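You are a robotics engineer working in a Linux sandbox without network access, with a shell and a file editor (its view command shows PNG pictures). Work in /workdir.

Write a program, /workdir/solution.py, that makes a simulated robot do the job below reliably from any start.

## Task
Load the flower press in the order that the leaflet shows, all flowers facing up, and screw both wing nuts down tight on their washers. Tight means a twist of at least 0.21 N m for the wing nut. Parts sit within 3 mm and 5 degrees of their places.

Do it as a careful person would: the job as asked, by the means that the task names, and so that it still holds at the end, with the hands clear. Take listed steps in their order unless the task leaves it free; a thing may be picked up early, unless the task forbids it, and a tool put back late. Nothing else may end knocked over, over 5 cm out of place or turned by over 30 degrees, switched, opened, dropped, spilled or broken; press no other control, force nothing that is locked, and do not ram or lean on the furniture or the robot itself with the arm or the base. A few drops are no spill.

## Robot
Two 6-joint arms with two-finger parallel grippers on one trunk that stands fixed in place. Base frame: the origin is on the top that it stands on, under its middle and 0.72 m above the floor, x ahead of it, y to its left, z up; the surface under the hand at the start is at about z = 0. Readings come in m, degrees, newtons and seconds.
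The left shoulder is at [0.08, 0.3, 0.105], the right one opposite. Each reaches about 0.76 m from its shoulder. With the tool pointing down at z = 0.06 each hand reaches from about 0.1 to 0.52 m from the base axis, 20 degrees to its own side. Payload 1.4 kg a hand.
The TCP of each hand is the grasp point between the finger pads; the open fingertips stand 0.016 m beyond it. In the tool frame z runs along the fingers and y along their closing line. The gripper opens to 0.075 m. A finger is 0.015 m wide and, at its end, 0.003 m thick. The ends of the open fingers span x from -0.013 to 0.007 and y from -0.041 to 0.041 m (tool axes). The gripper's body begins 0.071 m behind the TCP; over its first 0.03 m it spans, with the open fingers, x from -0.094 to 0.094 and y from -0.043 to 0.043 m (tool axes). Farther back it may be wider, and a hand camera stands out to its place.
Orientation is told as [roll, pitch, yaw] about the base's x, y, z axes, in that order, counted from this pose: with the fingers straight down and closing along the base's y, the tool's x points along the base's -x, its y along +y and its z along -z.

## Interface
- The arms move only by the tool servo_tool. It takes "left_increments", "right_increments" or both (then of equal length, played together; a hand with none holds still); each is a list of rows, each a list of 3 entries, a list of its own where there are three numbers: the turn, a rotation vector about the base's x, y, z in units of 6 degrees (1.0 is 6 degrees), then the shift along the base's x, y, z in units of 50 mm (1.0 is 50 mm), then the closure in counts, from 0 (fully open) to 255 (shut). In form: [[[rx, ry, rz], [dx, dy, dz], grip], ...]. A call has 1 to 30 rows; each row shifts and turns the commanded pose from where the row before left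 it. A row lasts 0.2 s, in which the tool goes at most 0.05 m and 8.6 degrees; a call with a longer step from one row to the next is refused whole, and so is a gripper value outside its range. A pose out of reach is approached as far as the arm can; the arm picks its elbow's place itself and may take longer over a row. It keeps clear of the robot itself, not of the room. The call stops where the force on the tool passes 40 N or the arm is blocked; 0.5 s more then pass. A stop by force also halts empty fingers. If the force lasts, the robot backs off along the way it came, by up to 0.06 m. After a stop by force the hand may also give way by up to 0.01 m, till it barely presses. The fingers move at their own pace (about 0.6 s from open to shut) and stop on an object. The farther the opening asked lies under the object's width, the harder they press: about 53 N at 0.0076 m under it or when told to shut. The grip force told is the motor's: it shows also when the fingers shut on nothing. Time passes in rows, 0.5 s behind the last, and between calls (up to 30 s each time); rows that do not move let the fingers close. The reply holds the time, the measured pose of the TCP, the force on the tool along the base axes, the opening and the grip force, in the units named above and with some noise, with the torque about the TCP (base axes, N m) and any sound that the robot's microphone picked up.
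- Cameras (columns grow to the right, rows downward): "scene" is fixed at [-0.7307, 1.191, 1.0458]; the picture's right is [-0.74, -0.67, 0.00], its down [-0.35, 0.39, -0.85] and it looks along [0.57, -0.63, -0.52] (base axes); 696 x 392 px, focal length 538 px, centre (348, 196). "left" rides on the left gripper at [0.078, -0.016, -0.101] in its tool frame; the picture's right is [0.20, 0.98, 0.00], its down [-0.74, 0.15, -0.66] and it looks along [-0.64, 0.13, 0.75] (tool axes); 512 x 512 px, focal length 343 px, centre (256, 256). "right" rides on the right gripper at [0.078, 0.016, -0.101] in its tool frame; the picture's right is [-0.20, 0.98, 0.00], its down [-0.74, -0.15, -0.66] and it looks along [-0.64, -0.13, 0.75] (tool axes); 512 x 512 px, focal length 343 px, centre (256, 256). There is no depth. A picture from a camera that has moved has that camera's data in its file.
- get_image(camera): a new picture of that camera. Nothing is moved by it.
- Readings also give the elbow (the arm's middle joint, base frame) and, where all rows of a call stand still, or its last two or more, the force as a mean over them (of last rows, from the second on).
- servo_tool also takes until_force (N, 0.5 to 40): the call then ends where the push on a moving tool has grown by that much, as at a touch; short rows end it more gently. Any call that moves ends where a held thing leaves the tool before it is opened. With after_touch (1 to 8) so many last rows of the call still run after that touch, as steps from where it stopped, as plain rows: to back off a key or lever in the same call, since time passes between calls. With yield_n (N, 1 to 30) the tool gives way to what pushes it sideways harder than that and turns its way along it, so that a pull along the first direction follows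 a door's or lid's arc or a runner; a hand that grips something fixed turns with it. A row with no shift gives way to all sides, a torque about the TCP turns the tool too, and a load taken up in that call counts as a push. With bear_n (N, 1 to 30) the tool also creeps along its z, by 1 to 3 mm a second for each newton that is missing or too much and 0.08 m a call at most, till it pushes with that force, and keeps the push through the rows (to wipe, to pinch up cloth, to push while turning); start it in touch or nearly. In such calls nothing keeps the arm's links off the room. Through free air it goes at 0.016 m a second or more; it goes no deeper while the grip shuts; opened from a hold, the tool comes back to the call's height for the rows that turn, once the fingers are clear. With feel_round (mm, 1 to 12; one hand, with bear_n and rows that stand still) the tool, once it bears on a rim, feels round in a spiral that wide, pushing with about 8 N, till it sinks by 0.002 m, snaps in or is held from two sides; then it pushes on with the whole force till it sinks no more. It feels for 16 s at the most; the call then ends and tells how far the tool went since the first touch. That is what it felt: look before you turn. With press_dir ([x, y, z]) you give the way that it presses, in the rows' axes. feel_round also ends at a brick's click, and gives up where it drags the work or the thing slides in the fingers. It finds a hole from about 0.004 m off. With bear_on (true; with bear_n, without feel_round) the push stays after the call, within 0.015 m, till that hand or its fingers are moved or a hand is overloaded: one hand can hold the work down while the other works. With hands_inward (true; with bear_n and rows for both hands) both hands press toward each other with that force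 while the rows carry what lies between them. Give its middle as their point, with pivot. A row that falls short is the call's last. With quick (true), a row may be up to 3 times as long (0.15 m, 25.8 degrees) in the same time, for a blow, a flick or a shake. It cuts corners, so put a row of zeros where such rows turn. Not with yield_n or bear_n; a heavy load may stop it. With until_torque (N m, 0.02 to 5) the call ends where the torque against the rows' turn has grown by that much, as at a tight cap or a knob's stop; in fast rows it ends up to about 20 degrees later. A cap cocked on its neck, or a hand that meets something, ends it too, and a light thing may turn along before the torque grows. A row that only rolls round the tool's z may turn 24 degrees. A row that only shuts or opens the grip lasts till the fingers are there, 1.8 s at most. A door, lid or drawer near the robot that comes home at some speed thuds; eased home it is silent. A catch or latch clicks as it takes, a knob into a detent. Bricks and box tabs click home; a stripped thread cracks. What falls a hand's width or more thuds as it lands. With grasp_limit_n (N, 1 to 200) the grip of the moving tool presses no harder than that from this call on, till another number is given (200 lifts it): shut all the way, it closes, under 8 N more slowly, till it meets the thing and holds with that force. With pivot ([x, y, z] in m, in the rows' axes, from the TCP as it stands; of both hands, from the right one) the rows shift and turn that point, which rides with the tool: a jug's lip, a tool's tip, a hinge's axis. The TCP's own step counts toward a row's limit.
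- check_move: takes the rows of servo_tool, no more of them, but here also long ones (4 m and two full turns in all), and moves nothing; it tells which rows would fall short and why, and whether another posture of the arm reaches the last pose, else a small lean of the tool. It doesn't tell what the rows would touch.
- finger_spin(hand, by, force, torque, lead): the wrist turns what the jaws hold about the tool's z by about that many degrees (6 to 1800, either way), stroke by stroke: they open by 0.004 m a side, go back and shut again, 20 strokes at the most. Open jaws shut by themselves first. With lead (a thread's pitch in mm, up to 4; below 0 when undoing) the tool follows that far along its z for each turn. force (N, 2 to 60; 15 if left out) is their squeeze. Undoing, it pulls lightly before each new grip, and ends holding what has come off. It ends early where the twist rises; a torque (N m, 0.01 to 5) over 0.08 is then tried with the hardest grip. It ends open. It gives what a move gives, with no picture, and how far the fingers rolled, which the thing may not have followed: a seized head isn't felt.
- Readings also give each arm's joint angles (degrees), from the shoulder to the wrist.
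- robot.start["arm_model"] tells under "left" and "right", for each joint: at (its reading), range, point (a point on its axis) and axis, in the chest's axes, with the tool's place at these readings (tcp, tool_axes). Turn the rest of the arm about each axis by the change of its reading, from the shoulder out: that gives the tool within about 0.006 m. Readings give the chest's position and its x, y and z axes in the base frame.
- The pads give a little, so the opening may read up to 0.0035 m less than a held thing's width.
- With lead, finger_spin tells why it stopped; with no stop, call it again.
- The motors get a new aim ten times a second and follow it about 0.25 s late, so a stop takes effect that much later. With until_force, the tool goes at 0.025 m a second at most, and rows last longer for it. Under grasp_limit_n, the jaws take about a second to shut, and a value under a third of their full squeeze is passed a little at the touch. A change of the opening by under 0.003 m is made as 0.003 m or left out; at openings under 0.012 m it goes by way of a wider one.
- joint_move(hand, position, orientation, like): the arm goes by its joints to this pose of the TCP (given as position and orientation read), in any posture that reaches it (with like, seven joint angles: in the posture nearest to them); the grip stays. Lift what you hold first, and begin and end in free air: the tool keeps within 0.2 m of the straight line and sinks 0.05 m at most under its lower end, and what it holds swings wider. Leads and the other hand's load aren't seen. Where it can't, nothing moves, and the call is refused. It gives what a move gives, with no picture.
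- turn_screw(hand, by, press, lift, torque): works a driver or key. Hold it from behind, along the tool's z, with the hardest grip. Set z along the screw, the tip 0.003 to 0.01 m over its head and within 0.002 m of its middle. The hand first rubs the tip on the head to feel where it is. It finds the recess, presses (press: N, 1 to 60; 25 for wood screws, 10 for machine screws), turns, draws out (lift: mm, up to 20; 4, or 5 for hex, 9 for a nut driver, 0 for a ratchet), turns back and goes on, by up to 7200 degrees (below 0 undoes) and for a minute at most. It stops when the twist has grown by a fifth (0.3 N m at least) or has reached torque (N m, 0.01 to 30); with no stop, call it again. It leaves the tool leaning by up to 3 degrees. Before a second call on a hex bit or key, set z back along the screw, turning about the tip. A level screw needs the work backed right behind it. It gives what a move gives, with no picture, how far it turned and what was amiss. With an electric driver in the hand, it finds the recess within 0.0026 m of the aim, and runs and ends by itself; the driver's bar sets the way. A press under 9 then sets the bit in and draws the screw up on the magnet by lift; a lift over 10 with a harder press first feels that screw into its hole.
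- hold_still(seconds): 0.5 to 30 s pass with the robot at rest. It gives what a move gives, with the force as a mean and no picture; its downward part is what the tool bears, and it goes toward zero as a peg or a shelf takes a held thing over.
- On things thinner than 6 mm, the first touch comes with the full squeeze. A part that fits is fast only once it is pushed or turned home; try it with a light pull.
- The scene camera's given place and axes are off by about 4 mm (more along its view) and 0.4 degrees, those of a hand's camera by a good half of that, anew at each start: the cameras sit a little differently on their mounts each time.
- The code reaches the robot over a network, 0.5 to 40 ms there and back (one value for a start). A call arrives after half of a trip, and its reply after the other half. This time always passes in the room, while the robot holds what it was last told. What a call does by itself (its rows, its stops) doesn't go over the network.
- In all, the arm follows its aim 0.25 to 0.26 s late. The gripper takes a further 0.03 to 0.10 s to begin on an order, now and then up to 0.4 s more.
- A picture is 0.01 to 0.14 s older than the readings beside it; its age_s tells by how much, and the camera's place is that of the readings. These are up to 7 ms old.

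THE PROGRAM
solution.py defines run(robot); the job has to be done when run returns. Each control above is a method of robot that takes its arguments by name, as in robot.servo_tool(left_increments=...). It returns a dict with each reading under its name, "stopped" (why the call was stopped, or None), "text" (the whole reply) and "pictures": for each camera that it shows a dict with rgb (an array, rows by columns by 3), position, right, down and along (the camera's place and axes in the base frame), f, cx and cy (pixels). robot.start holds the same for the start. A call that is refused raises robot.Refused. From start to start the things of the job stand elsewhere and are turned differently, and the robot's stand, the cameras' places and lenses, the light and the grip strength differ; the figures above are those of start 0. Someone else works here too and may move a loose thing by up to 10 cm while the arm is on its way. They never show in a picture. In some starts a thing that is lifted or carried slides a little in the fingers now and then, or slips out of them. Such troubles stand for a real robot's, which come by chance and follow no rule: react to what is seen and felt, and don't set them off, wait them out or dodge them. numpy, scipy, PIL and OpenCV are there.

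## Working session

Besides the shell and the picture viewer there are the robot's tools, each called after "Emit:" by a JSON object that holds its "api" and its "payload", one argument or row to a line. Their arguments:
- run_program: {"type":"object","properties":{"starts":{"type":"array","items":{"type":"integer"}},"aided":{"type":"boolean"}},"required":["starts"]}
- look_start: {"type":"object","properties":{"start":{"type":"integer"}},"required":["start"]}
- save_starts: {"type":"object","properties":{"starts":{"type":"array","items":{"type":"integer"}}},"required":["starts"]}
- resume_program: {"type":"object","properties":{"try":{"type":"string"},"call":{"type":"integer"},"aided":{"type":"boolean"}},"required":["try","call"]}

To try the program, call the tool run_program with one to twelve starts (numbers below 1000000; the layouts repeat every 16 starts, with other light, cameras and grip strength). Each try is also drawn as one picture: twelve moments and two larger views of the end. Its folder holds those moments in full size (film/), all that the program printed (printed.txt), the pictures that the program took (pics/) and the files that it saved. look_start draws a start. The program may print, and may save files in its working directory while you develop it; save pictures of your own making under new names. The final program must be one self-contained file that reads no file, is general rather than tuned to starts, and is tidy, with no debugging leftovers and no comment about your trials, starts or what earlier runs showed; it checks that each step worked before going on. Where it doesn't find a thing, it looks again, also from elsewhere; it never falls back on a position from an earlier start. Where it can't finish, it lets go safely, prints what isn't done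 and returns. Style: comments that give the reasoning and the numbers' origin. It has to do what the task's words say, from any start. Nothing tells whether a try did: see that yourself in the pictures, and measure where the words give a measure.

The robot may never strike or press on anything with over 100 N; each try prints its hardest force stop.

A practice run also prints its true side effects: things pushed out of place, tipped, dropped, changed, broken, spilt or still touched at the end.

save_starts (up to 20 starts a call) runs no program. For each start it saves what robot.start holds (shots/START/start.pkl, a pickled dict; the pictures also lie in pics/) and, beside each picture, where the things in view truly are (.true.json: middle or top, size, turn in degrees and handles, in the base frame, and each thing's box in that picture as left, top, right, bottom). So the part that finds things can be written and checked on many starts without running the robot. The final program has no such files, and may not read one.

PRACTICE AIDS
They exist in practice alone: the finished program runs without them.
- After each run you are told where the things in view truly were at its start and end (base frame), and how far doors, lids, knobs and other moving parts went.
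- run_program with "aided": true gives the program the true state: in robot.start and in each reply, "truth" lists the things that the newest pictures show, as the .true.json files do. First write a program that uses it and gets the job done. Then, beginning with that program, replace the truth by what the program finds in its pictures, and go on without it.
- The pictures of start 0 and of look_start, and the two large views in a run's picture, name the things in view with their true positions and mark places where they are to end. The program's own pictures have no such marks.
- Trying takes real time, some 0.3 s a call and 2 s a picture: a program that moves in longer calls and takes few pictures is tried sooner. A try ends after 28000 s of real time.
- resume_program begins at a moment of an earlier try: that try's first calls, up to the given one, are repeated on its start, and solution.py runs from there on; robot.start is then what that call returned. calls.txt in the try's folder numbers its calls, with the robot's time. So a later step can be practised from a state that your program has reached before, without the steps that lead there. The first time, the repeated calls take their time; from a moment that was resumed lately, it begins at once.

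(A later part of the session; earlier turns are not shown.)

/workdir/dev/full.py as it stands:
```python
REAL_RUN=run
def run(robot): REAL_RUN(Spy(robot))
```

View /workdir/runs/031_start118/film.png

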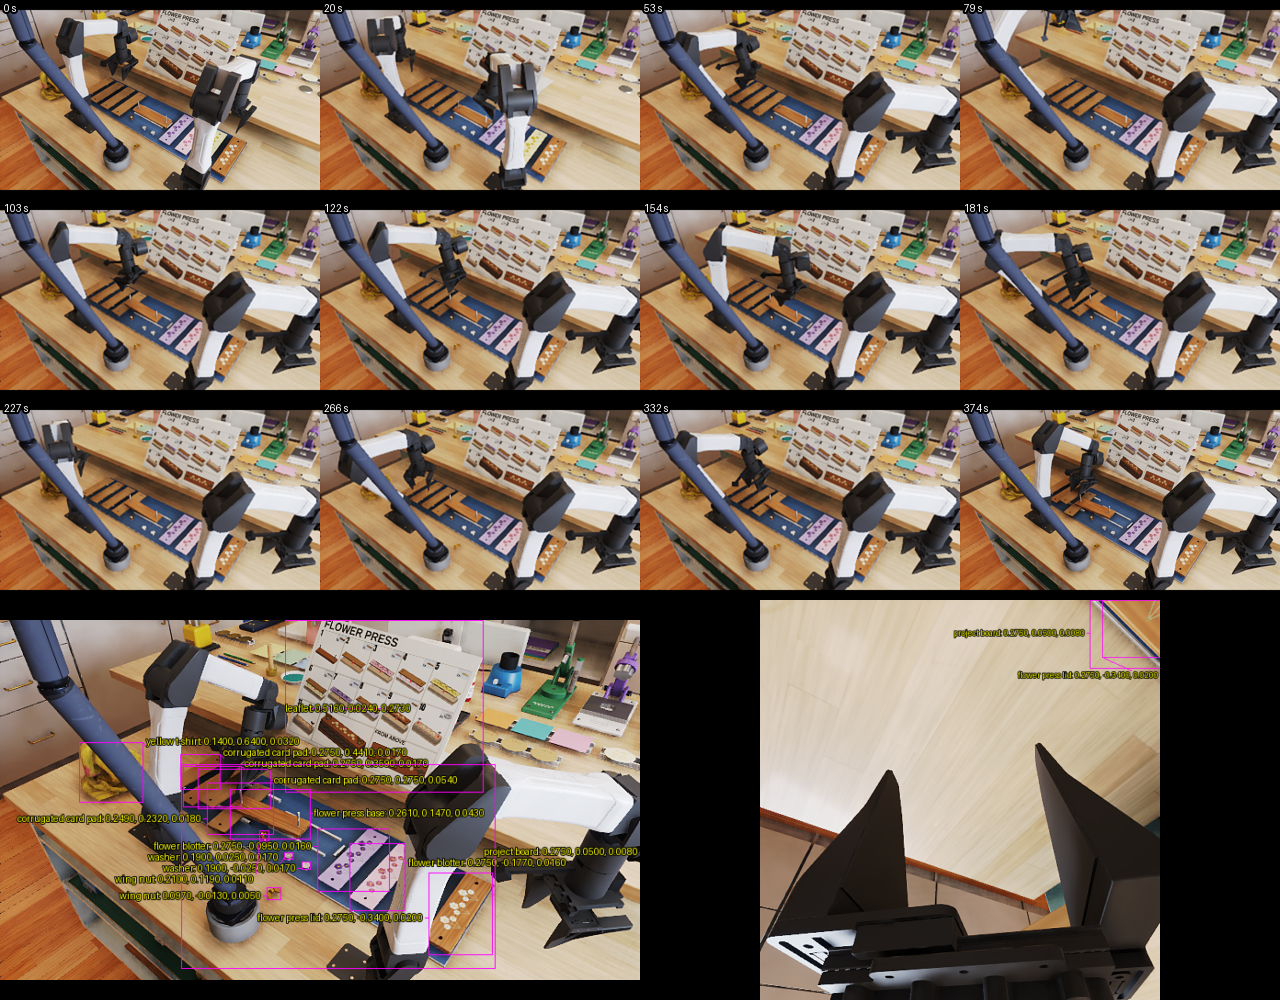

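```bash
cd /workdir/dev; wc -l p*.py dbg.py full.py off.py; cat p1_geom.py p2_view.py
```

```text
   101 p1_geom.py
   227 p2_view.py
   224 p3_shape.py
    59 p3r_read.py
   420 p4_arm.py
   178 p5_parts.py
   169 p5s_find.py
   397 p6_job.py
   426 p7_press.py
    76 dbg.py
     2 full.py
    56 off.py
  2335 total
import cv2
import numpy as np
from scipy.optimize import linear_sum_assignment, minimize
from scipy.spatial.transform import Rotation

# ---------------------------------------------------------------------------
# Rigid motions, as 4 x 4 matrices. Lengths are in metres, angles in degrees
# unless they are part of a twist (rotation vector in radians, then a shift).
# ---------------------------------------------------------------------------

MM = 1e-3
EX, EY, EZ = np.eye(3)
FINGERS_DOWN = np.diag([-1.0, 1.0, -1.0])   # the tool's axes at orientation [0, 0, 0]


def frame(rot=np.eye(3), pos=(0, 0, 0)):
    out = np.eye(4)
    out[:3, :3], out[:3, 3] = rot, pos
    return out


def shift(*vec):
    return frame(pos=np.hstack(vec))


def inverse(pose):
    return frame(pose[:3, :3].T, -pose[:3, :3].T @ pose[:3, 3])


def carry(pose, points):
    return np.asarray(points, float) @ pose[:3, :3].T + pose[:3, 3]


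def unit(vec):
    vec = np.asarray(vec, float)
    return vec / np.maximum(np.linalg.norm(vec, axis=-1, keepdims=True), 1e-12)


def rotation(vec):
    return cv2.Rodrigues(np.asarray(vec, float))[0]


def rotation_vector(rot):
    return Rotation.from_matrix(rot).as_rotvec()


def twisted(twist, pivot=(0, 0, 0)):
    """The motion that turns by twist[:3] about pivot and shifts by twist[3:]."""
    rot = rotation(twist[:3])
    return frame(rot, pivot - rot @ pivot + twist[3:])


def turn(axis, degrees, pivot=(0, 0, 0)):
    return twisted(np.r_[unit(axis) * np.radians(degrees), 0, 0, 0], np.asarray(pivot, float))


def twist_between(start, goal):
    """The twist about the origin of start that takes it to goal."""
    return np.r_[rotation_vector(goal[:3, :3] @ start[:3, :3].T), goal[:3, 3] - start[:3, 3]]


def apart(a, b):
    """How far two poses are apart; a turn counts by the way that it makes at 0.1 m."""
    return np.linalg.norm(twist_between(a, b) * [0.1, 0.1, 0.1, 1, 1, 1])


def between(start, goal, share):
    return twisted(twist_between(start, goal) * share, start[:3, 3]) @ start


def angle_between(a, b):
    return np.degrees(np.arccos(np.clip(unit(a) @ unit(b), -1, 1)))


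def heading(vec):
    return np.degrees(np.arctan2(vec[1], vec[0]))


def wrap(angle, period=360.0):
    return (angle + period / 2) % period - period / 2


def tool_pose(pos, yaw, pitch=0.0):
    """Fingers down at pos. A positive pitch swings the wrist over to the camera's side."""
    rot = turn(EZ, yaw)[:3, :3] @ turn(EY, -pitch)[:3, :3] @ FINGERS_DOWN
    return frame(rot, pos)


def tool_yaw(pose):
    return heading(pose[:3, 1]) - 90.0


def cross_matrix(vec):
    return np.array([[0, -vec[2], vec[1]], [vec[2], 0, -vec[0]], [-vec[1], vec[0], 0]])


def twist_moved(arm):
    """Re-expresses a twist about a point for a point that lies by arm from it."""
    out = np.eye(6)
    out[3:, :3] = -cross_matrix(arm)
    return out


# ---------------------------------------------------------------------------
# The kit. Everything is worked out in the mat's frame: origin on the table under
# the middle of the mat, x across it (away from the robot), y along it, z up.
# The sizes are those of the parts, measured against the mat's printed grid.
# ---------------------------------------------------------------------------

MAT_HALF = np.array([0.120, 0.420])
MAT_TOP = 0.006
GRID = 0.020
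RAIL_TOP = 0.015                 # the flat parts wait on low rails, clear of the mat
RAIL_ROWS = (0.145, 0.227, 0.309, 0.391, -0.145, -0.227, -0.309, -0.390)
PEDESTALS = ((-0.085, -0.025), (-0.085, -0.075))   # and the washers on short posts
PEDESTAL_TOP = 0.016
HALF_LENGTH = 0.100              # of the base, the lid, the pads and the blotters
HOLE_SPAN = 0.083                # their holes and the bolts lie this far from the middle
HOLE_RADIUS = 0.0038


# ---------------------------------------------------------------------------
# Pictures
# ---------------------------------------------------------------------------

def sample(image, pixels):
    """Bilinear values at any array of pixel places; NaN outside the picture."""
    flat = np.clip(pixels.reshape(-1, 2), -1e4, 1e4).astype(np.float32)
    count = len(flat)
    flat = np.vstack([flat, np.zeros((1024 - count % 1024, 2), np.float32)]).reshape(-1, 1024, 2)
    out = cv2.remap(image, flat[..., 0], flat[..., 1], cv2.INTER_LINEAR,
                    borderMode=cv2.BORDER_CONSTANT, borderValue=(np.nan,) * 4)
    return out.reshape(-1, *image.shape[2:])[:count].reshape(*pixels.shape[:-1], *image.shape[2:])


def grown(mask, size):
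    """A mask grown by size pixels, or shrunk if size is negative."""
    kernel = cv2.getStructuringElement(cv2.MORPH_ELLIPSE, (2 * abs(size) + 1,) * 2)
    return (cv2.dilate if size > 0 else cv2.erode)(mask.astype(np.uint8), kernel) > 0


def tukey(residual, scale):
    return np.clip(1 - (residual / scale) ** 2, 0, 1) ** 2


class View:
    """A picture and the pose of its camera (axes: right, down, along)."""

    def __init__(self, picture):
        self.rgb = np.asarray(picture["rgb"], np.float32)
        self.f = picture["f"]
        self.centre = np.array([picture["cx"], picture["cy"]]) - 0.5   # pixel middles are whole numbers
        u, _, vt = np.linalg.svd(np.array([picture["right"], picture["down"], picture["along"]]).T)
        self.told = frame(u @ vt, picture["position"])
        self.pose = self.told
        self.tool = None             # the pose of the hand that carries the camera
        self.surprise = None         # from the expected pose to the one measured on the grid, if it was
        self.smooth = cv2.GaussianBlur(self.rgb, (0, 0), 0.8)
        red, green, blue = np.moveaxis(self.smooth + 8, 2, 0)
        # Ratios of the colour channels don't depend on how bright the light is. The mat has from
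        # 0.05 (glare, in a warm light) to 0.8 of this one, white about 0, wood and card less.
        self.blueness = np.log((green + blue) / 2 / red)
        self.bluish = (self.blueness > -0.02) & (blue > green) & (blue > 45) & (red < 235)
        self.clear = np.zeros(self.rgb.shape[:2], bool)   # the pixels that the hand does not hide
        self.clear[3:-3, 3:-3] = True

    def shows(self, pixels):
        cols, rows = np.moveaxis(np.clip(pixels.round(), 0, np.array(self.clear.shape[::-1]) - 1).astype(int), -1, 0)
        return self.clear[rows, cols]

    @property
    def eye(self):
        return self.pose[:3, 3]

    def project(self, points, pose=None):
        pose = self.pose if pose is None else pose
        local = (np.asarray(points, float) - pose[:3, 3]) @ pose[:3, :3]
        return local[..., :2] / np.maximum(local[..., 2:], 1e-3) * self.f + self.centre

    def rays(self, pixels, pose=None):
        pose = self.pose if pose is None else pose
        flat = (np.asarray(pixels, float) - self.centre) / self.f
        return np.concatenate([flat, np.ones(flat.shape[:-1] + (1,))], -1) @ pose[:3, :3].T

    def on_plane(self, pixels, height, pose=None):
        pose = self.pose if pose is None else pose
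        rays = self.rays(pixels, pose)
        return pose[:3, 3] + rays * ((height - pose[2, 3]) / np.minimum(rays[..., 2:], -1e-3))

    def pixel_jacobian(self, points, normals, pivot, pose=None):
        """How far the points' images go along normals for a twist of the points about pivot."""
        pose = self.pose if pose is None else pose
        local = (points - pose[:3, 3]) @ pose[:3, :3]
        slope = np.c_[normals, -(normals * local[:, :2]).sum(1) / local[:, 2]] * (self.f / local[:, 2:])
        slope = slope @ pose[:3, :3].T
        return np.c_[np.cross(points - pivot, slope), slope]

    def line_normals(self, points, tangents, pose=None):
        pixels = self.project(points, pose)
        along = unit(self.project(points + tangents * MM, pose) - pixels)
        return pixels, np.c_[along[:, 1], -along[:, 0]]


def bare_mat(spots):
    """Whether the blue of the mat shows at these places while the kit is laid out."""
    x, y = np.abs(spots[..., 0]), spots[..., 1]
    press = (x < 0.033) & (np.abs(y) < 0.104)   # with its cradle
    parts = (x < HALF_LENGTH) & (np.abs(y[..., None] - RAIL_ROWS).min(-1) < 0.027)
    return (x < MAT_HALF[0]) & (np.abs(y) < MAT_HALF[1]) & ~press & ~parts


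class GridLines:
    """The thin light lines of the mat's grid in one picture. They give the camera's true pose
    to about 0.1 mm, where the motors' readings are off by up to 20 mm and 6 degrees."""

    def __init__(self, view):
        self.view = view
        self.palest = None           # the mat's least blueness, once its lines have been fitted
        level = cv2.GaussianBlur(np.log(view.rgb @ np.float32([0.6, 0.4, 0]) + 15), (0, 0), 1.3)
        gx, gy = cv2.Sobel(level, -1, 1, 0) / 8, cv2.Sobel(level, -1, 0, 1) / 8
        xx, yy, xy = (cv2.Sobel(level, -1, *order) / 4 for order in ((2, 0), (0, 2), (1, 1)))
        spread = np.hypot((xx - yy) / 2, xy)
        across, along = (xx + yy) / 2 - spread, (xx + yy) / 2 + spread   # principal curvatures
        angle = 0.5 * np.arctan2(2 * xy, xx - yy) + np.pi / 2
        nx, ny = np.cos(angle), np.sin(angle)
        step = -(gx * nx + gy * ny) / np.minimum(across, -1e-9)          # to the line's crest
        inside = grown(grown(view.bluish, 1), -4) & view.clear
        grain = np.median(np.abs(along[inside])) + 1e-6 if inside.any() else 1.0
        crest = (inside & (np.abs(step * nx) < 0.55) & (np.abs(step * ny) < 0.55)
                 & (-across > 3 * grain) & (np.abs(along) < -0.5 * across))
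        rows, cols = np.nonzero(crest)
        normals = np.c_[nx[crest], ny[crest]]
        pixels = np.c_[cols, rows] + step[crest, None] * normals
        # Sharpened edges have bright fringes that would pass for lines, but their two sides differ.
        one, other = (np.log(sample(view.smooth, pixels + side * normals) + 15) for side in (-5, 5))
        line = np.abs(one - other).max(1) < 0.12
        self.pixels, self.tangents = pixels[line], normals[line] @ [[0, 1], [-1, 0]]
        self.weights = np.minimum(-across[crest] / grain / 8, 1)[line]

    def sorted_by_axis(self, pose):
        """The crest pixels that run along the grid, and which coordinate is constant on each."""
        spots = self.view.on_plane(self.pixels, MAT_TOP, pose)
        runs = np.abs(unit(self.view.on_plane(self.pixels + self.tangents, MAT_TOP, pose) - spots))
        axis = (runs[:, 0] > runs[:, 1]).astype(int)
        keep = (runs[:, :2].min(1) < 0.33) & (np.linalg.norm(spots - pose[:3, 3], axis=1) < 0.55)
        return self.pixels[keep], axis[keep], self.weights[keep]

    def search(self, pose):
        """Like fit, from a rough pose: first finds the tilt, turn and height at which the lines
        repeat every 20 mm."""
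        pixels, axis, weights = self.sorted_by_axis(pose)
        if len(pixels) < 200:
            return None
        some = np.linspace(0, len(pixels) - 1, 700).astype(int)
        rays, axis, weights = self.view.rays(pixels[some], pose), axis[some], weights[some]
        weights = np.stack([weights * (axis == 0), weights * (axis == 1)], 1).astype(np.complex64)
        # Steps of 1.75 degrees and 2 % keep the lines within a third of a square over the picture.
        heights = (pose[2, 3] - MAT_TOP) * np.exp(np.arange(-0.14, 0.141, 0.02))
        steps = np.radians(np.arange(-8.75, 8.8, 1.75))
        best = (0.0,)
        for vec in np.stack(np.meshgrid(steps, steps, steps), -1).reshape(-1, 3):
            turned = rays @ rotation(vec).T
            slope = np.where(axis, turned[:, 1], turned[:, 0]) / -turned[:, 2]
            phase = (2 * np.pi / GRID * np.outer(heights, slope)).astype(np.float32)
            sums = (np.cos(phase) + 1j * np.sin(phase)) @ weights
            k = np.abs(sums).sum(1).argmax()
            if np.abs(sums[k]).sum() > best[0]:
                best = (np.abs(sums[k]).sum(), vec, heights[k], -np.angle(sums[k]) / (2 * np.pi) * GRID)
        _, vec, height, place = best
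        place = place + np.round((pose[:2, 3] - place) / GRID) * GRID
        return self.fit(frame(rotation(vec) @ pose[:3, :3], [*place, height + MAT_TOP]))

    def fit(self, pose):
        """Refines a pose that is good to a third of a square. Returns it with its information
        matrix (for a twist about the camera), or None if the lines don't bear it out."""
        pixels, axis, weights = self.sorted_by_axis(pose)
        if len(pixels) < 150:
            return None
        index, tangents = np.arange(len(axis)), np.eye(3)[1 - axis]
        damping = np.diag([np.radians(2) ** -2] * 3 + [0.01 ** -2] * 3)
        for scale in (8, 6, 4, 2.5, 1.5, 1.2, 1.0, 1.0):
            spots = self.view.on_plane(pixels, MAT_TOP, pose)
            spots[index, axis] = np.round(spots[index, axis] / GRID) * GRID
            expected, normals = self.view.line_normals(spots, tangents, pose)
            miss = ((pixels - expected) * normals).sum(1)
            trust = weights * tukey(miss, scale) * (np.abs(spots[:, :2]) < MAT_HALF - 0.005).all(1)
            jac = -self.view.pixel_jacobian(spots, normals, pose[:3, 3], pose)
            normal = jac.T @ (jac * trust[:, None])
            pose = twisted(np.linalg.solve(normal + damping, jac.T @ (trust * miss)), pose[:3, 3]) @ pose
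        # Chance alone puts about a sixth of the weight within a pixel of a line; a true fit 0.7.
        if trust.sum() < 0.45 * weights.sum() or min(trust[axis == 0].sum(), trust[axis == 1].sum()) < 25:
            return None
        self.palest = np.percentile(sample(self.view.blueness, pixels[trust > 0.3]), 5)
        return pose, normal   # as if each pixel were good to 1 px: neighbours' errors go together

    def right_square(self, pose):
        """The grid repeats, so it leaves whole squares open. The mat's outline, the press and the rows
        of parts settle that. Returns None unless one choice leads the rest by 150 sampled pixels."""
        view = self.view
        pixels = np.stack(np.meshgrid(np.arange(2, 512, 4), np.arange(2, 512, 4)), -1).reshape(-1, 2)
        pixels = pixels[view.shows(pixels) & (view.smooth[pixels[:, 1], pixels[:, 0]].max(1) > 25)]
        votes = np.clip((view.blueness[pixels[:, 1], pixels[:, 0]] - (0.7 * self.palest - 0.04)) / 0.05, -1, 1)
        spots = view.on_plane(pixels, 0.012, pose)[:, :2]   # between the mat's height and the parts'
        steps = np.arange(-4, 5) * GRID
        scores = sorted((votes[bare_mat(spots + [dx, dy])].sum(), dx, dy) for dx in steps for dy in steps)
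        return self.fit(shift(*scores[-1][1:], 0) @ pose) if scores[-1][0] - scores[-2][0] > 150 else None


def find_mat(scene):
    """The mat's pose in the base frame, to a centimetre or two, from the fixed camera: where the
    pattern of dark blue between light parts fits best, seen from above. None if it fits nowhere."""
    cell = 0.004
    xs, ys = np.arange(-0.15, 0.75, cell), np.arange(-1.0, 1.0, cell)
    ground = np.stack(np.broadcast_arrays(xs[:, None], ys[None, :], 0.012), -1)
    rgb = np.log(np.nan_to_num(sample(scene.smooth, scene.project(ground)), nan=100) + 15)
    darkness = cv2.GaussianBlur(rgb[..., 0], (0, 0), 0.05 / cell) - rgb[..., 0]
    votes = np.clip(darkness, -0.4, 0.4) + np.clip(rgb[..., 2] - rgb[..., 0], -0.1, 0.4)
    reach = int(np.hypot(*MAT_HALF) / cell) + 8
    grid = np.stack(np.meshgrid(*[np.arange(-reach, reach + 1) * cell] * 2, indexing="ij"), -1)
    best = (-np.inf,)
    for yaw in np.arange(-30, 30.1, 1.0):
        spots = grid @ turn(EZ, yaw)[:2, :2]
        blue, near = bare_mat(spots), (np.abs(spots) < MAT_HALF + 0.025).all(-1)
        pattern = blue / blue.sum() - (near & ~blue) / (near & ~blue).sum()
        score = cv2.filter2D(votes, -1, pattern.astype(np.float32), borderType=cv2.BORDER_CONSTANT)
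        i, j = np.unravel_index(score.argmax(), score.shape)
        best = max(best, (score[i, j], yaw, xs[i], ys[j]))
    return shift(best[2], best[3], 0) @ turn(EZ, best[1]) if best[0] > 0.15 else None
```

```bash
cd /workdir/dev; cat p3_shape.py p3r_read.py
```

```text
# ---------------------------------------------------------------------------
# Shapes, and fitting their outlines to the edges in pictures
# ---------------------------------------------------------------------------

def ring(radius, z, x=0.0, count=24):
    angles = np.linspace(0, 2 * np.pi, count, endpoint=False)
    return np.c_[x + radius * np.cos(angles), radius * np.sin(angles), np.full(count, z)]


class Shape:
    """A thing in its own frame: convex pieces, given by their corners; the rims of its holes; and faces
    whose borders show as edges, each with the number of its piece. Rims and faces run anticlockwise
    when seen from the side on which they show."""

    def __init__(self, pieces, rims=(), faces=(), plain=False):
        self.pieces, self.details = list(pieces), [(None, rim) for rim in rims] + list(faces)
        self.plain = plain           # whether its colour stays the same from the edge inward

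    def hulls(self, view, pose):
        """Each piece's silhouette, as a loop of its corners."""
        loops = []
        for piece in self.pieces:
            points = carry(pose, piece)
            order = cv2.convexHull(view.project(points).astype(np.float32), returnPoints=False)
            loops.append(points[order[:, 0]])
        return loops

    def mask(self, view, pose):
        out = np.zeros(view.rgb.shape[:2], np.uint8)
        for loop in self.hulls(view, pose):
            cv2.fillConvexPoly(out, np.clip(view.project(loop), -4000, 4000).round().astype(np.int32), 1)
        return out > 0

    def outline(self, view, pose, spacing=3.0):
        """Points on the visible outline, their pixels, and the normals there, away from the thing."""
        loops, owners = self.hulls(view, pose), list(range(len(self.pieces)))
        for owner, loop in self.details:
            loop = carry(pose, loop)
            if angle_between(np.cross(loop[1] - loop[0], loop[2] - loop[1]), view.eye - loop[0]) < 78:
                loops.append(loop)
                owners.append(owner)
        corners = [view.project(loop) for loop in loops]
        sides = [np.roll(loop, -1, 0) - loop for loop in corners]
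        outward = [unit(side[:, ::-1] * [1, -1]) for side in sides]
        found = []
        for k, (loop, owner) in enumerate(zip(loops, owners)):
            ends = np.r_[0, np.cumsum(np.minimum(np.linalg.norm(sides[k], axis=1), 900))]
            gap = spacing / 2.5 if owner is None else spacing
            stations = np.arange(gap / 2, ends[-1], gap)
            side = np.searchsorted(ends, stations) - 1
            share = ((stations - ends[side]) / (ends[side + 1] - ends[side]))[:, None]
            points = loop[side] * (1 - share) + loop[(side + 1) % len(loop)] * share
            pixels = view.project(points)
            keep = np.ones(len(points), bool)
            for other in range(len(self.pieces)):
                if owner not in (None, other):
                    keep &= (pixels @ outward[other].T - (corners[other] * outward[other]).sum(1)).max(1) > 0.5
            found.append(np.c_[points, pixels, outward[k][side]][keep])
        found = np.vstack(found)
        return found[:, :3], found[:, 3:5], found[:, 5:]


def nearest_edges(view, pixels, normals, reach, plain):
    """Along each normal, the offset to the likeliest edge within reach pixels, and its weight."""
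    steps = np.arange(-reach - 3, reach + 1.6, 0.5)
    line = pixels[:, None] + steps[:, None] * normals[:, None]
    beside = normals[:, None, ::-1] * [0.8, -0.8]
    profile = sum(sample(view.rgb, line + k * beside) for k in (-1, 0, 1)) / 3
    slope = np.nan_to_num(np.linalg.norm(profile[:, 5:-1] - profile[:, 3:-3], axis=2))
    steps, before, peak, after = steps[5:-3], slope[:, :-2], slope[:, 1:-1], slope[:, 2:]
    strength = peak / (peak + 20) * ((peak >= before) & (peak > after) & (peak > 5))
    if plain:
        deep = np.log(sample(view.smooth, pixels - (reach + 4) * normals) + 20)
        strength = strength * np.nan_to_num(
            1 / (1 + (np.linalg.norm(np.log(profile[:, 1:-7] + 20) - deep[:, None], axis=2) / 0.3) ** 2))
    row, best = np.arange(len(pixels)), (strength * np.exp(-0.5 * (steps / reach) ** 2)).argmax(1)
    before, peak, after = before[row, best], peak[row, best], after[row, best]
    offsets = steps[best] + 0.25 * (after - before) / np.maximum(2 * peak - before - after, 1e-3)
    # The pictures' gamma makes the brighter side of an edge look wider, by up to 0.4 px.
    inner, outer = (np.nan_to_num(profile[row, best + k].sum(1)) + 30 for k in (2, 8))
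    return offsets - 0.6 * (inner - outer) / (inner + outer), strength[row, best]


class Fit:
    """A shape's pose fitted to its outline in some pictures, starting from a guess. The guess
    counts as a measurement too: spread tells how good it is (degrees about axes, then metres along them)."""

    def __init__(self, shape, guess, views, spread, reaches=(6, 4, 2.5, 1.5), ignore=None, axes=np.eye(3)):
        axes = np.kron(np.eye(2), axes)
        sigma = np.maximum(np.r_[np.radians(spread[:3]), spread[3:]], 1e-6)
        prior = axes @ np.diag(sigma ** -2.0) @ axes.T
        pose = guess
        for reach in reaches:
            jac, offsets, weights = np.zeros((0, 6)), np.zeros(0), np.zeros(0)
            for view in views:
                points, pixels, normals = shape.outline(view, pose)
                keep = view.shows(pixels) if ignore is None else ~ignore(points, pixels, view)
                found = nearest_edges(view, pixels[keep], normals[keep], reach, shape.plain)
                jac = np.vstack([jac, view.pixel_jacobian(points[keep], normals[keep], pose[:3, 3])])
                offsets, weights = np.r_[offsets, found[0]], np.r_[weights, found[1]]
            step = np.zeros(6)
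            for scale in (2.0, 1.0, 0.7, 0.6):
                trust = weights * tukey(offsets - jac @ step, scale * reach)
                self.information = jac.T @ (jac * trust[:, None])
                step = np.linalg.solve(self.information + prior,
                                       jac.T @ (trust * offsets) + prior @ twist_between(pose, guess))
            pose = twisted(step, pose[:3, 3]) @ pose
        self.pose, self.count = pose, len(offsets)
        # The share of the outline that lies on an edge: about 0.15 by chance, 0.5 to 0.8 when right.
        self.support = (weights * tukey(offsets - jac @ step, 1.5)).sum() / max(self.count, 1)


def best_fit(shape, guesses, views, spread, reaches, enough=1.0, **options):
    """The best of the fits from several guesses; the first one with enough support will do."""
    best = None
    for guess in guesses:
        fit = Fit(shape, guess, views, spread, reaches, **options)
        best = fit if best is None or fit.support > best.support else best
        if best.support > enough:
            break
    return best


def rounded_outline(half_width, radius, z, inset=0.0):
    arc = np.array([[np.cos(a), np.sin(a)] for a in np.radians([0, 30, 60, 90])]) * (radius - inset)
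    corner = arc + [HALF_LENGTH - radius, half_width - radius]
    return np.array([[sx * x, sy * y, z] for sx in (-1, 1) for sy in (-1, 1) for x, y in corner])


# The flat parts: origin in the middle of the top face, x along them. A pad's or a blotter's top
# face stands out from its darker sides. The lid's does not, so its whole silhouette is used.
SHEET = Shape([np.array([[x, y, 0] for x in (-HALF_LENGTH, HALF_LENGTH) for y in (-0.027, 0.027)])],
              [ring(HOLE_RADIUS, 0, x) for x in (-HOLE_SPAN, HOLE_SPAN)], plain=True)
BOARD = Shape([np.vstack([rounded_outline(0.028, 4 * MM, z * MM, inset * MM)
                          for z, inset in ((0, 0.8), (-0.8, 0), (-9.2, 0), (-10, 0.8))])],
              [ring(HOLE_RADIUS, -0.8 * MM, x) for x in (-HOLE_SPAN, HOLE_SPAN)])


# A finger in cross sections, in mm in the tool's frame: z, its back edge's x, its front edge's x,
# its inner face (from the half opening) and its outer face. Measured with the other hand's camera.
FINGER = np.array([[16, -4.9, 4.3, 0, 2.3], [14.5, -6.9, 6.3, 0, 2.4], [5, -15.3, 6.3, 0, 4.1],
                   [-20, -37, 6.3, 0.5, 12], [-35, -53, 6.3, 1.5, 21], [-43, -66, 6.3, 2, 27],
                   [-50, -95, 6.3, 2, 27], [-62, -95, 6.3, 2, 27]]) * MM
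TIP = FINGER[0, 0]


def finger_shape(opening, cuts=None):
    """Both fingers, each as a stack of convex slices between the given cross sections."""
    cuts = cuts or [(k, k + 1) for k in range(len(FINGER) - 1)]
    return Shape([np.array([[x, side * (opening / 2 + y), z] for z, *section in FINGER[first:last + 1]
                            for x in section[:2] for y in section[2:]])
                  for side in (-1, 1) for first, last in cuts])


def hand_points(*openings):
    """Points all over the fingers, at each of these openings, and on the gripper's body and camera."""
    depths = np.r_[FINGER[:, 0], np.arange(0.012, -0.06, -0.004)]
    sections = np.array([np.interp(-depths, -FINGER[:, 0], FINGER[:, k]) for k in range(5)]).T
    fingers = [[x, side * (opening / 2 + y), z] for z, back, front, *faces in sections
               for x in np.linspace(back, front, 2 + int((front - back) / 0.008))
               for y in faces for side in (-1, 1) for opening in openings]
    body = [[x, y, z] for z, front in ((-0.071, 0.094), (-0.104, 0.110))
            for x in np.linspace(-0.094, front, 26) for y in np.linspace(-0.043, 0.043, 12)]
    return np.array(fingers + body)


def block(x, y, half_x, half_y, top):
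    return np.array([[x + sx * half_x, y + sy * half_y, top] for sx in (-1, 1) for sy in (-1, 1)])


class Relief:
    """A map of the heights of some convex things, for planning where the hand fits."""
    CELL, SIZE = MM, 1500

    def __init__(self, things):
        self.heights = np.zeros((self.SIZE, self.SIZE), np.float32)
        for points in sorted(things, key=lambda points: points[:, 2].max()):
            cv2.fillConvexPoly(self.heights, cv2.convexHull(self.cells(points)), float(points[:, 2].max()))
        self.widened = cv2.dilate(self.heights, np.ones((5, 5), np.uint8))

    def cells(self, points):
        return np.clip(np.round(points[..., :2] / self.CELL) + self.SIZE // 2, 0, self.SIZE - 1).astype(np.int32)

    def under(self, points):
        cells = self.cells(points)
        return self.heights[cells[..., 1], cells[..., 0]].astype(float)

    def met(self, view, pixel, above):
        """Where the ray through a pixel first comes within above of a level surface."""
        spots = view.on_plane(np.tile(pixel, (150, 1)), np.linspace(BOLT_TOP, 0, 150)[:, None] + above)
        lower = spots[:, 2] - above - self.under(spots)
        floor = self.under(spots[np.argmax((lower < 0.01 * MM) & (lower > -2 * MM))])
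        return view.on_plane(pixel, floor + above)

    def clearance(self, tool, hand):
        """How far the hand could sink. It keeps 2 mm from things sideways, and above them from 0.3 mm
        at the fingertips to 5 mm at the body."""
        points = carry(tool, hand)
        cells = self.cells(points)
        margins = 0.3 * MM + 0.06 * np.maximum(TIP - 5 * MM - hand[:, 2], 0)
        return (points[:, 2] - margins - self.widened[cells[:, 1], cells[:, 0]]).min()


# The wing nut: origin in the middle of its seating face, z along its bore, x along its wings.
WING = np.array([[5.6, 1.8], [8.4, 1.7], [14.4, 6.8], [16.3, 12.1], [15.3, 15.7], [12.1, 16.8], [8.8, 14.9],
                 [5.4, 8.8]]) * MM
WING_TIP, HUB_RADIUS, HUB_HEIGHT = WING[3], 7 * MM, 8 * MM
WING_FACES = [(piece, np.array([[side * x, y * 1.3 * MM, z] for x, z in WING])[::-side * y])
              for piece, side in ((1, -1), (2, 1)) for y in (-1, 1)]
NUT = Shape([np.vstack([ring(HUB_RADIUS, 0), ring(5.4 * MM, HUB_HEIGHT)])]
            + [np.vstack([face for owner, face in WING_FACES if owner == piece]) for piece in (1, 2)],
            [ring(3 * MM, 0)[::-1], ring(3 * MM, HUB_HEIGHT)], WING_FACES)
WASHER_THICKNESS = 1.6 * MM
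WASHER = Shape([ring(9.05 * MM, 0, count=32)], [ring(3.45 * MM, 0)])   # its top face
BOLT_TOP, BASE_TOP = 0.059, 0.018


def bolts_shape(foot, sides=(-1, 1)):
    """The bolts from the height foot up, in the press's frame (x along it, z = 0 on the table)."""
    cuts = ((2.9 * MM, foot), (2.9 * MM, BOLT_TOP - 1.5 * MM), (2.0 * MM, BOLT_TOP))
    return Shape([np.vstack([ring(*cut, side * HOLE_SPAN) for cut in cuts]) for side in sides],
                 [ring(2.05 * MM, BOLT_TOP, side * HOLE_SPAN) for side in sides])


# ---------------------------------------------------------------------------
# Reading the leaflet
# ---------------------------------------------------------------------------

# The share of red, green and blue that each blotter's flowers take out of the light, on the page
# and on their paper. Unlike the colours themselves, this holds in any light.
BLOTTERS = {"pink": unit([0.22, 0.71, 0.67]), "yellow": unit([0.13, 0.23, 0.96]), "purple": unit([0.46, 0.77, 0.44])}


def panel_points(depths, across=(-24, -12, 0, 12, 24)):
    """Points in each of the first ten panels (five to a row, 78.5 by 84 mm), in mm from the middle
    of the panel's top edge and slanting as the drawings do. The page's y is to its left, z up it."""
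    return np.array([[[0, 78.5 * (2 - panel % 5) - right, -84 * (panel // 5) - depth - 0.15 * right]
                      for depth in depths for right in across] for panel in range(10)]) * MM


def read_leaflet(view):
    """The layers that panels 2 to 9 add, or None if the ten panels don't all show. The leaflet leans
    back on the raised table behind the mat; its pose is the one that puts its drawings on ink."""
    dimmest = view.smooth.min(2) + 5
    paper = cv2.morphologyEx(dimmest, cv2.MORPH_CLOSE, np.ones((45, 45), np.uint8))
    ink = cv2.GaussianBlur(np.minimum((1 - dimmest / paper) / 0.25, 1), (0, 0), 1.0)
    drawn = panel_points((40, 47, 56))
    blank = np.hstack([panel_points((26, 74), (-12, 0, 12, 24)), panel_points((42, 54), (-39, 39))])

    def page(x, y, z, yaw, lean):
        return shift(x, y, z) @ turn(EZ, yaw) @ turn(EY, lean)

    def contrast(points):
        values = np.nan_to_num(sample(ink, view.project(points)), nan=0.5)
        return values[..., :drawn.shape[1]].mean(-1) - values[..., drawn.shape[1]:].mean(-1)

    pattern = np.hstack([drawn, blank])
    places = np.stack(np.meshgrid(np.arange(0.23, 0.34, 0.01), np.arange(-0.24, 0.24, 0.008),
                                  np.arange(0.355, 0.39, 0.007)), -1).reshape(-1, 3)
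    best = (-1.0,)
    for yaw in range(-12, 13, 4):
        scores = contrast(places[:, None, None] + carry(page(0, 0, 0, yaw, 30), pattern)).mean(1)
        best = max(best, (scores.max(), *places[scores.argmax()], yaw, 30))
    steps = np.array([5 * MM, 5 * MM, 5 * MM, 2, 2])
    found = minimize(lambda change: -contrast(carry(page(*best[1:] + change * steps), pattern)).mean(),
                     np.zeros(5), method="Nelder-Mead", options={"initial_simplex": np.eye(6)[:, :5]})
    pose = page(*best[1:] + found.x * steps)
    debug('leaflet', np.array(best[1:] + found.x * steps) * [1e3, 1e3, 1e3, 1, 1], contrast(carry(pose, pattern)))
    floating = panel_points((38, 40, 42))
    if not view.shows(view.project(carry(pose, floating[:9]))).all() or contrast(carry(pose, pattern))[:9].min() < 0.4:
        return None
    # The new layer floats on top in each drawing. The paper beside it tells the light's colour.
    layer, white = (np.median(sample(view.smooth, view.project(carry(pose, points))), axis=1)
                    for points in (floating, panel_points((24, 26))))
    absorbed = np.log(white / layer)[1:8]
    # The pads are the four darkest. The three blotters are told apart by their tints.
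    pale = np.argsort(np.linalg.norm(absorbed, axis=1))[:len(BLOTTERS)]
    likeness = unit(absorbed[pale]) @ np.array(list(BLOTTERS.values())).T
    names = {pale[row]: list(BLOTTERS)[col] for row, col in zip(*linear_sum_assignment(-likeness))}
    debug(absorbed.astype(float).round(2).tolist(), likeness.max(1))
    return [names.get(k, "pad") for k in range(len(absorbed))] + ["lid"]
```

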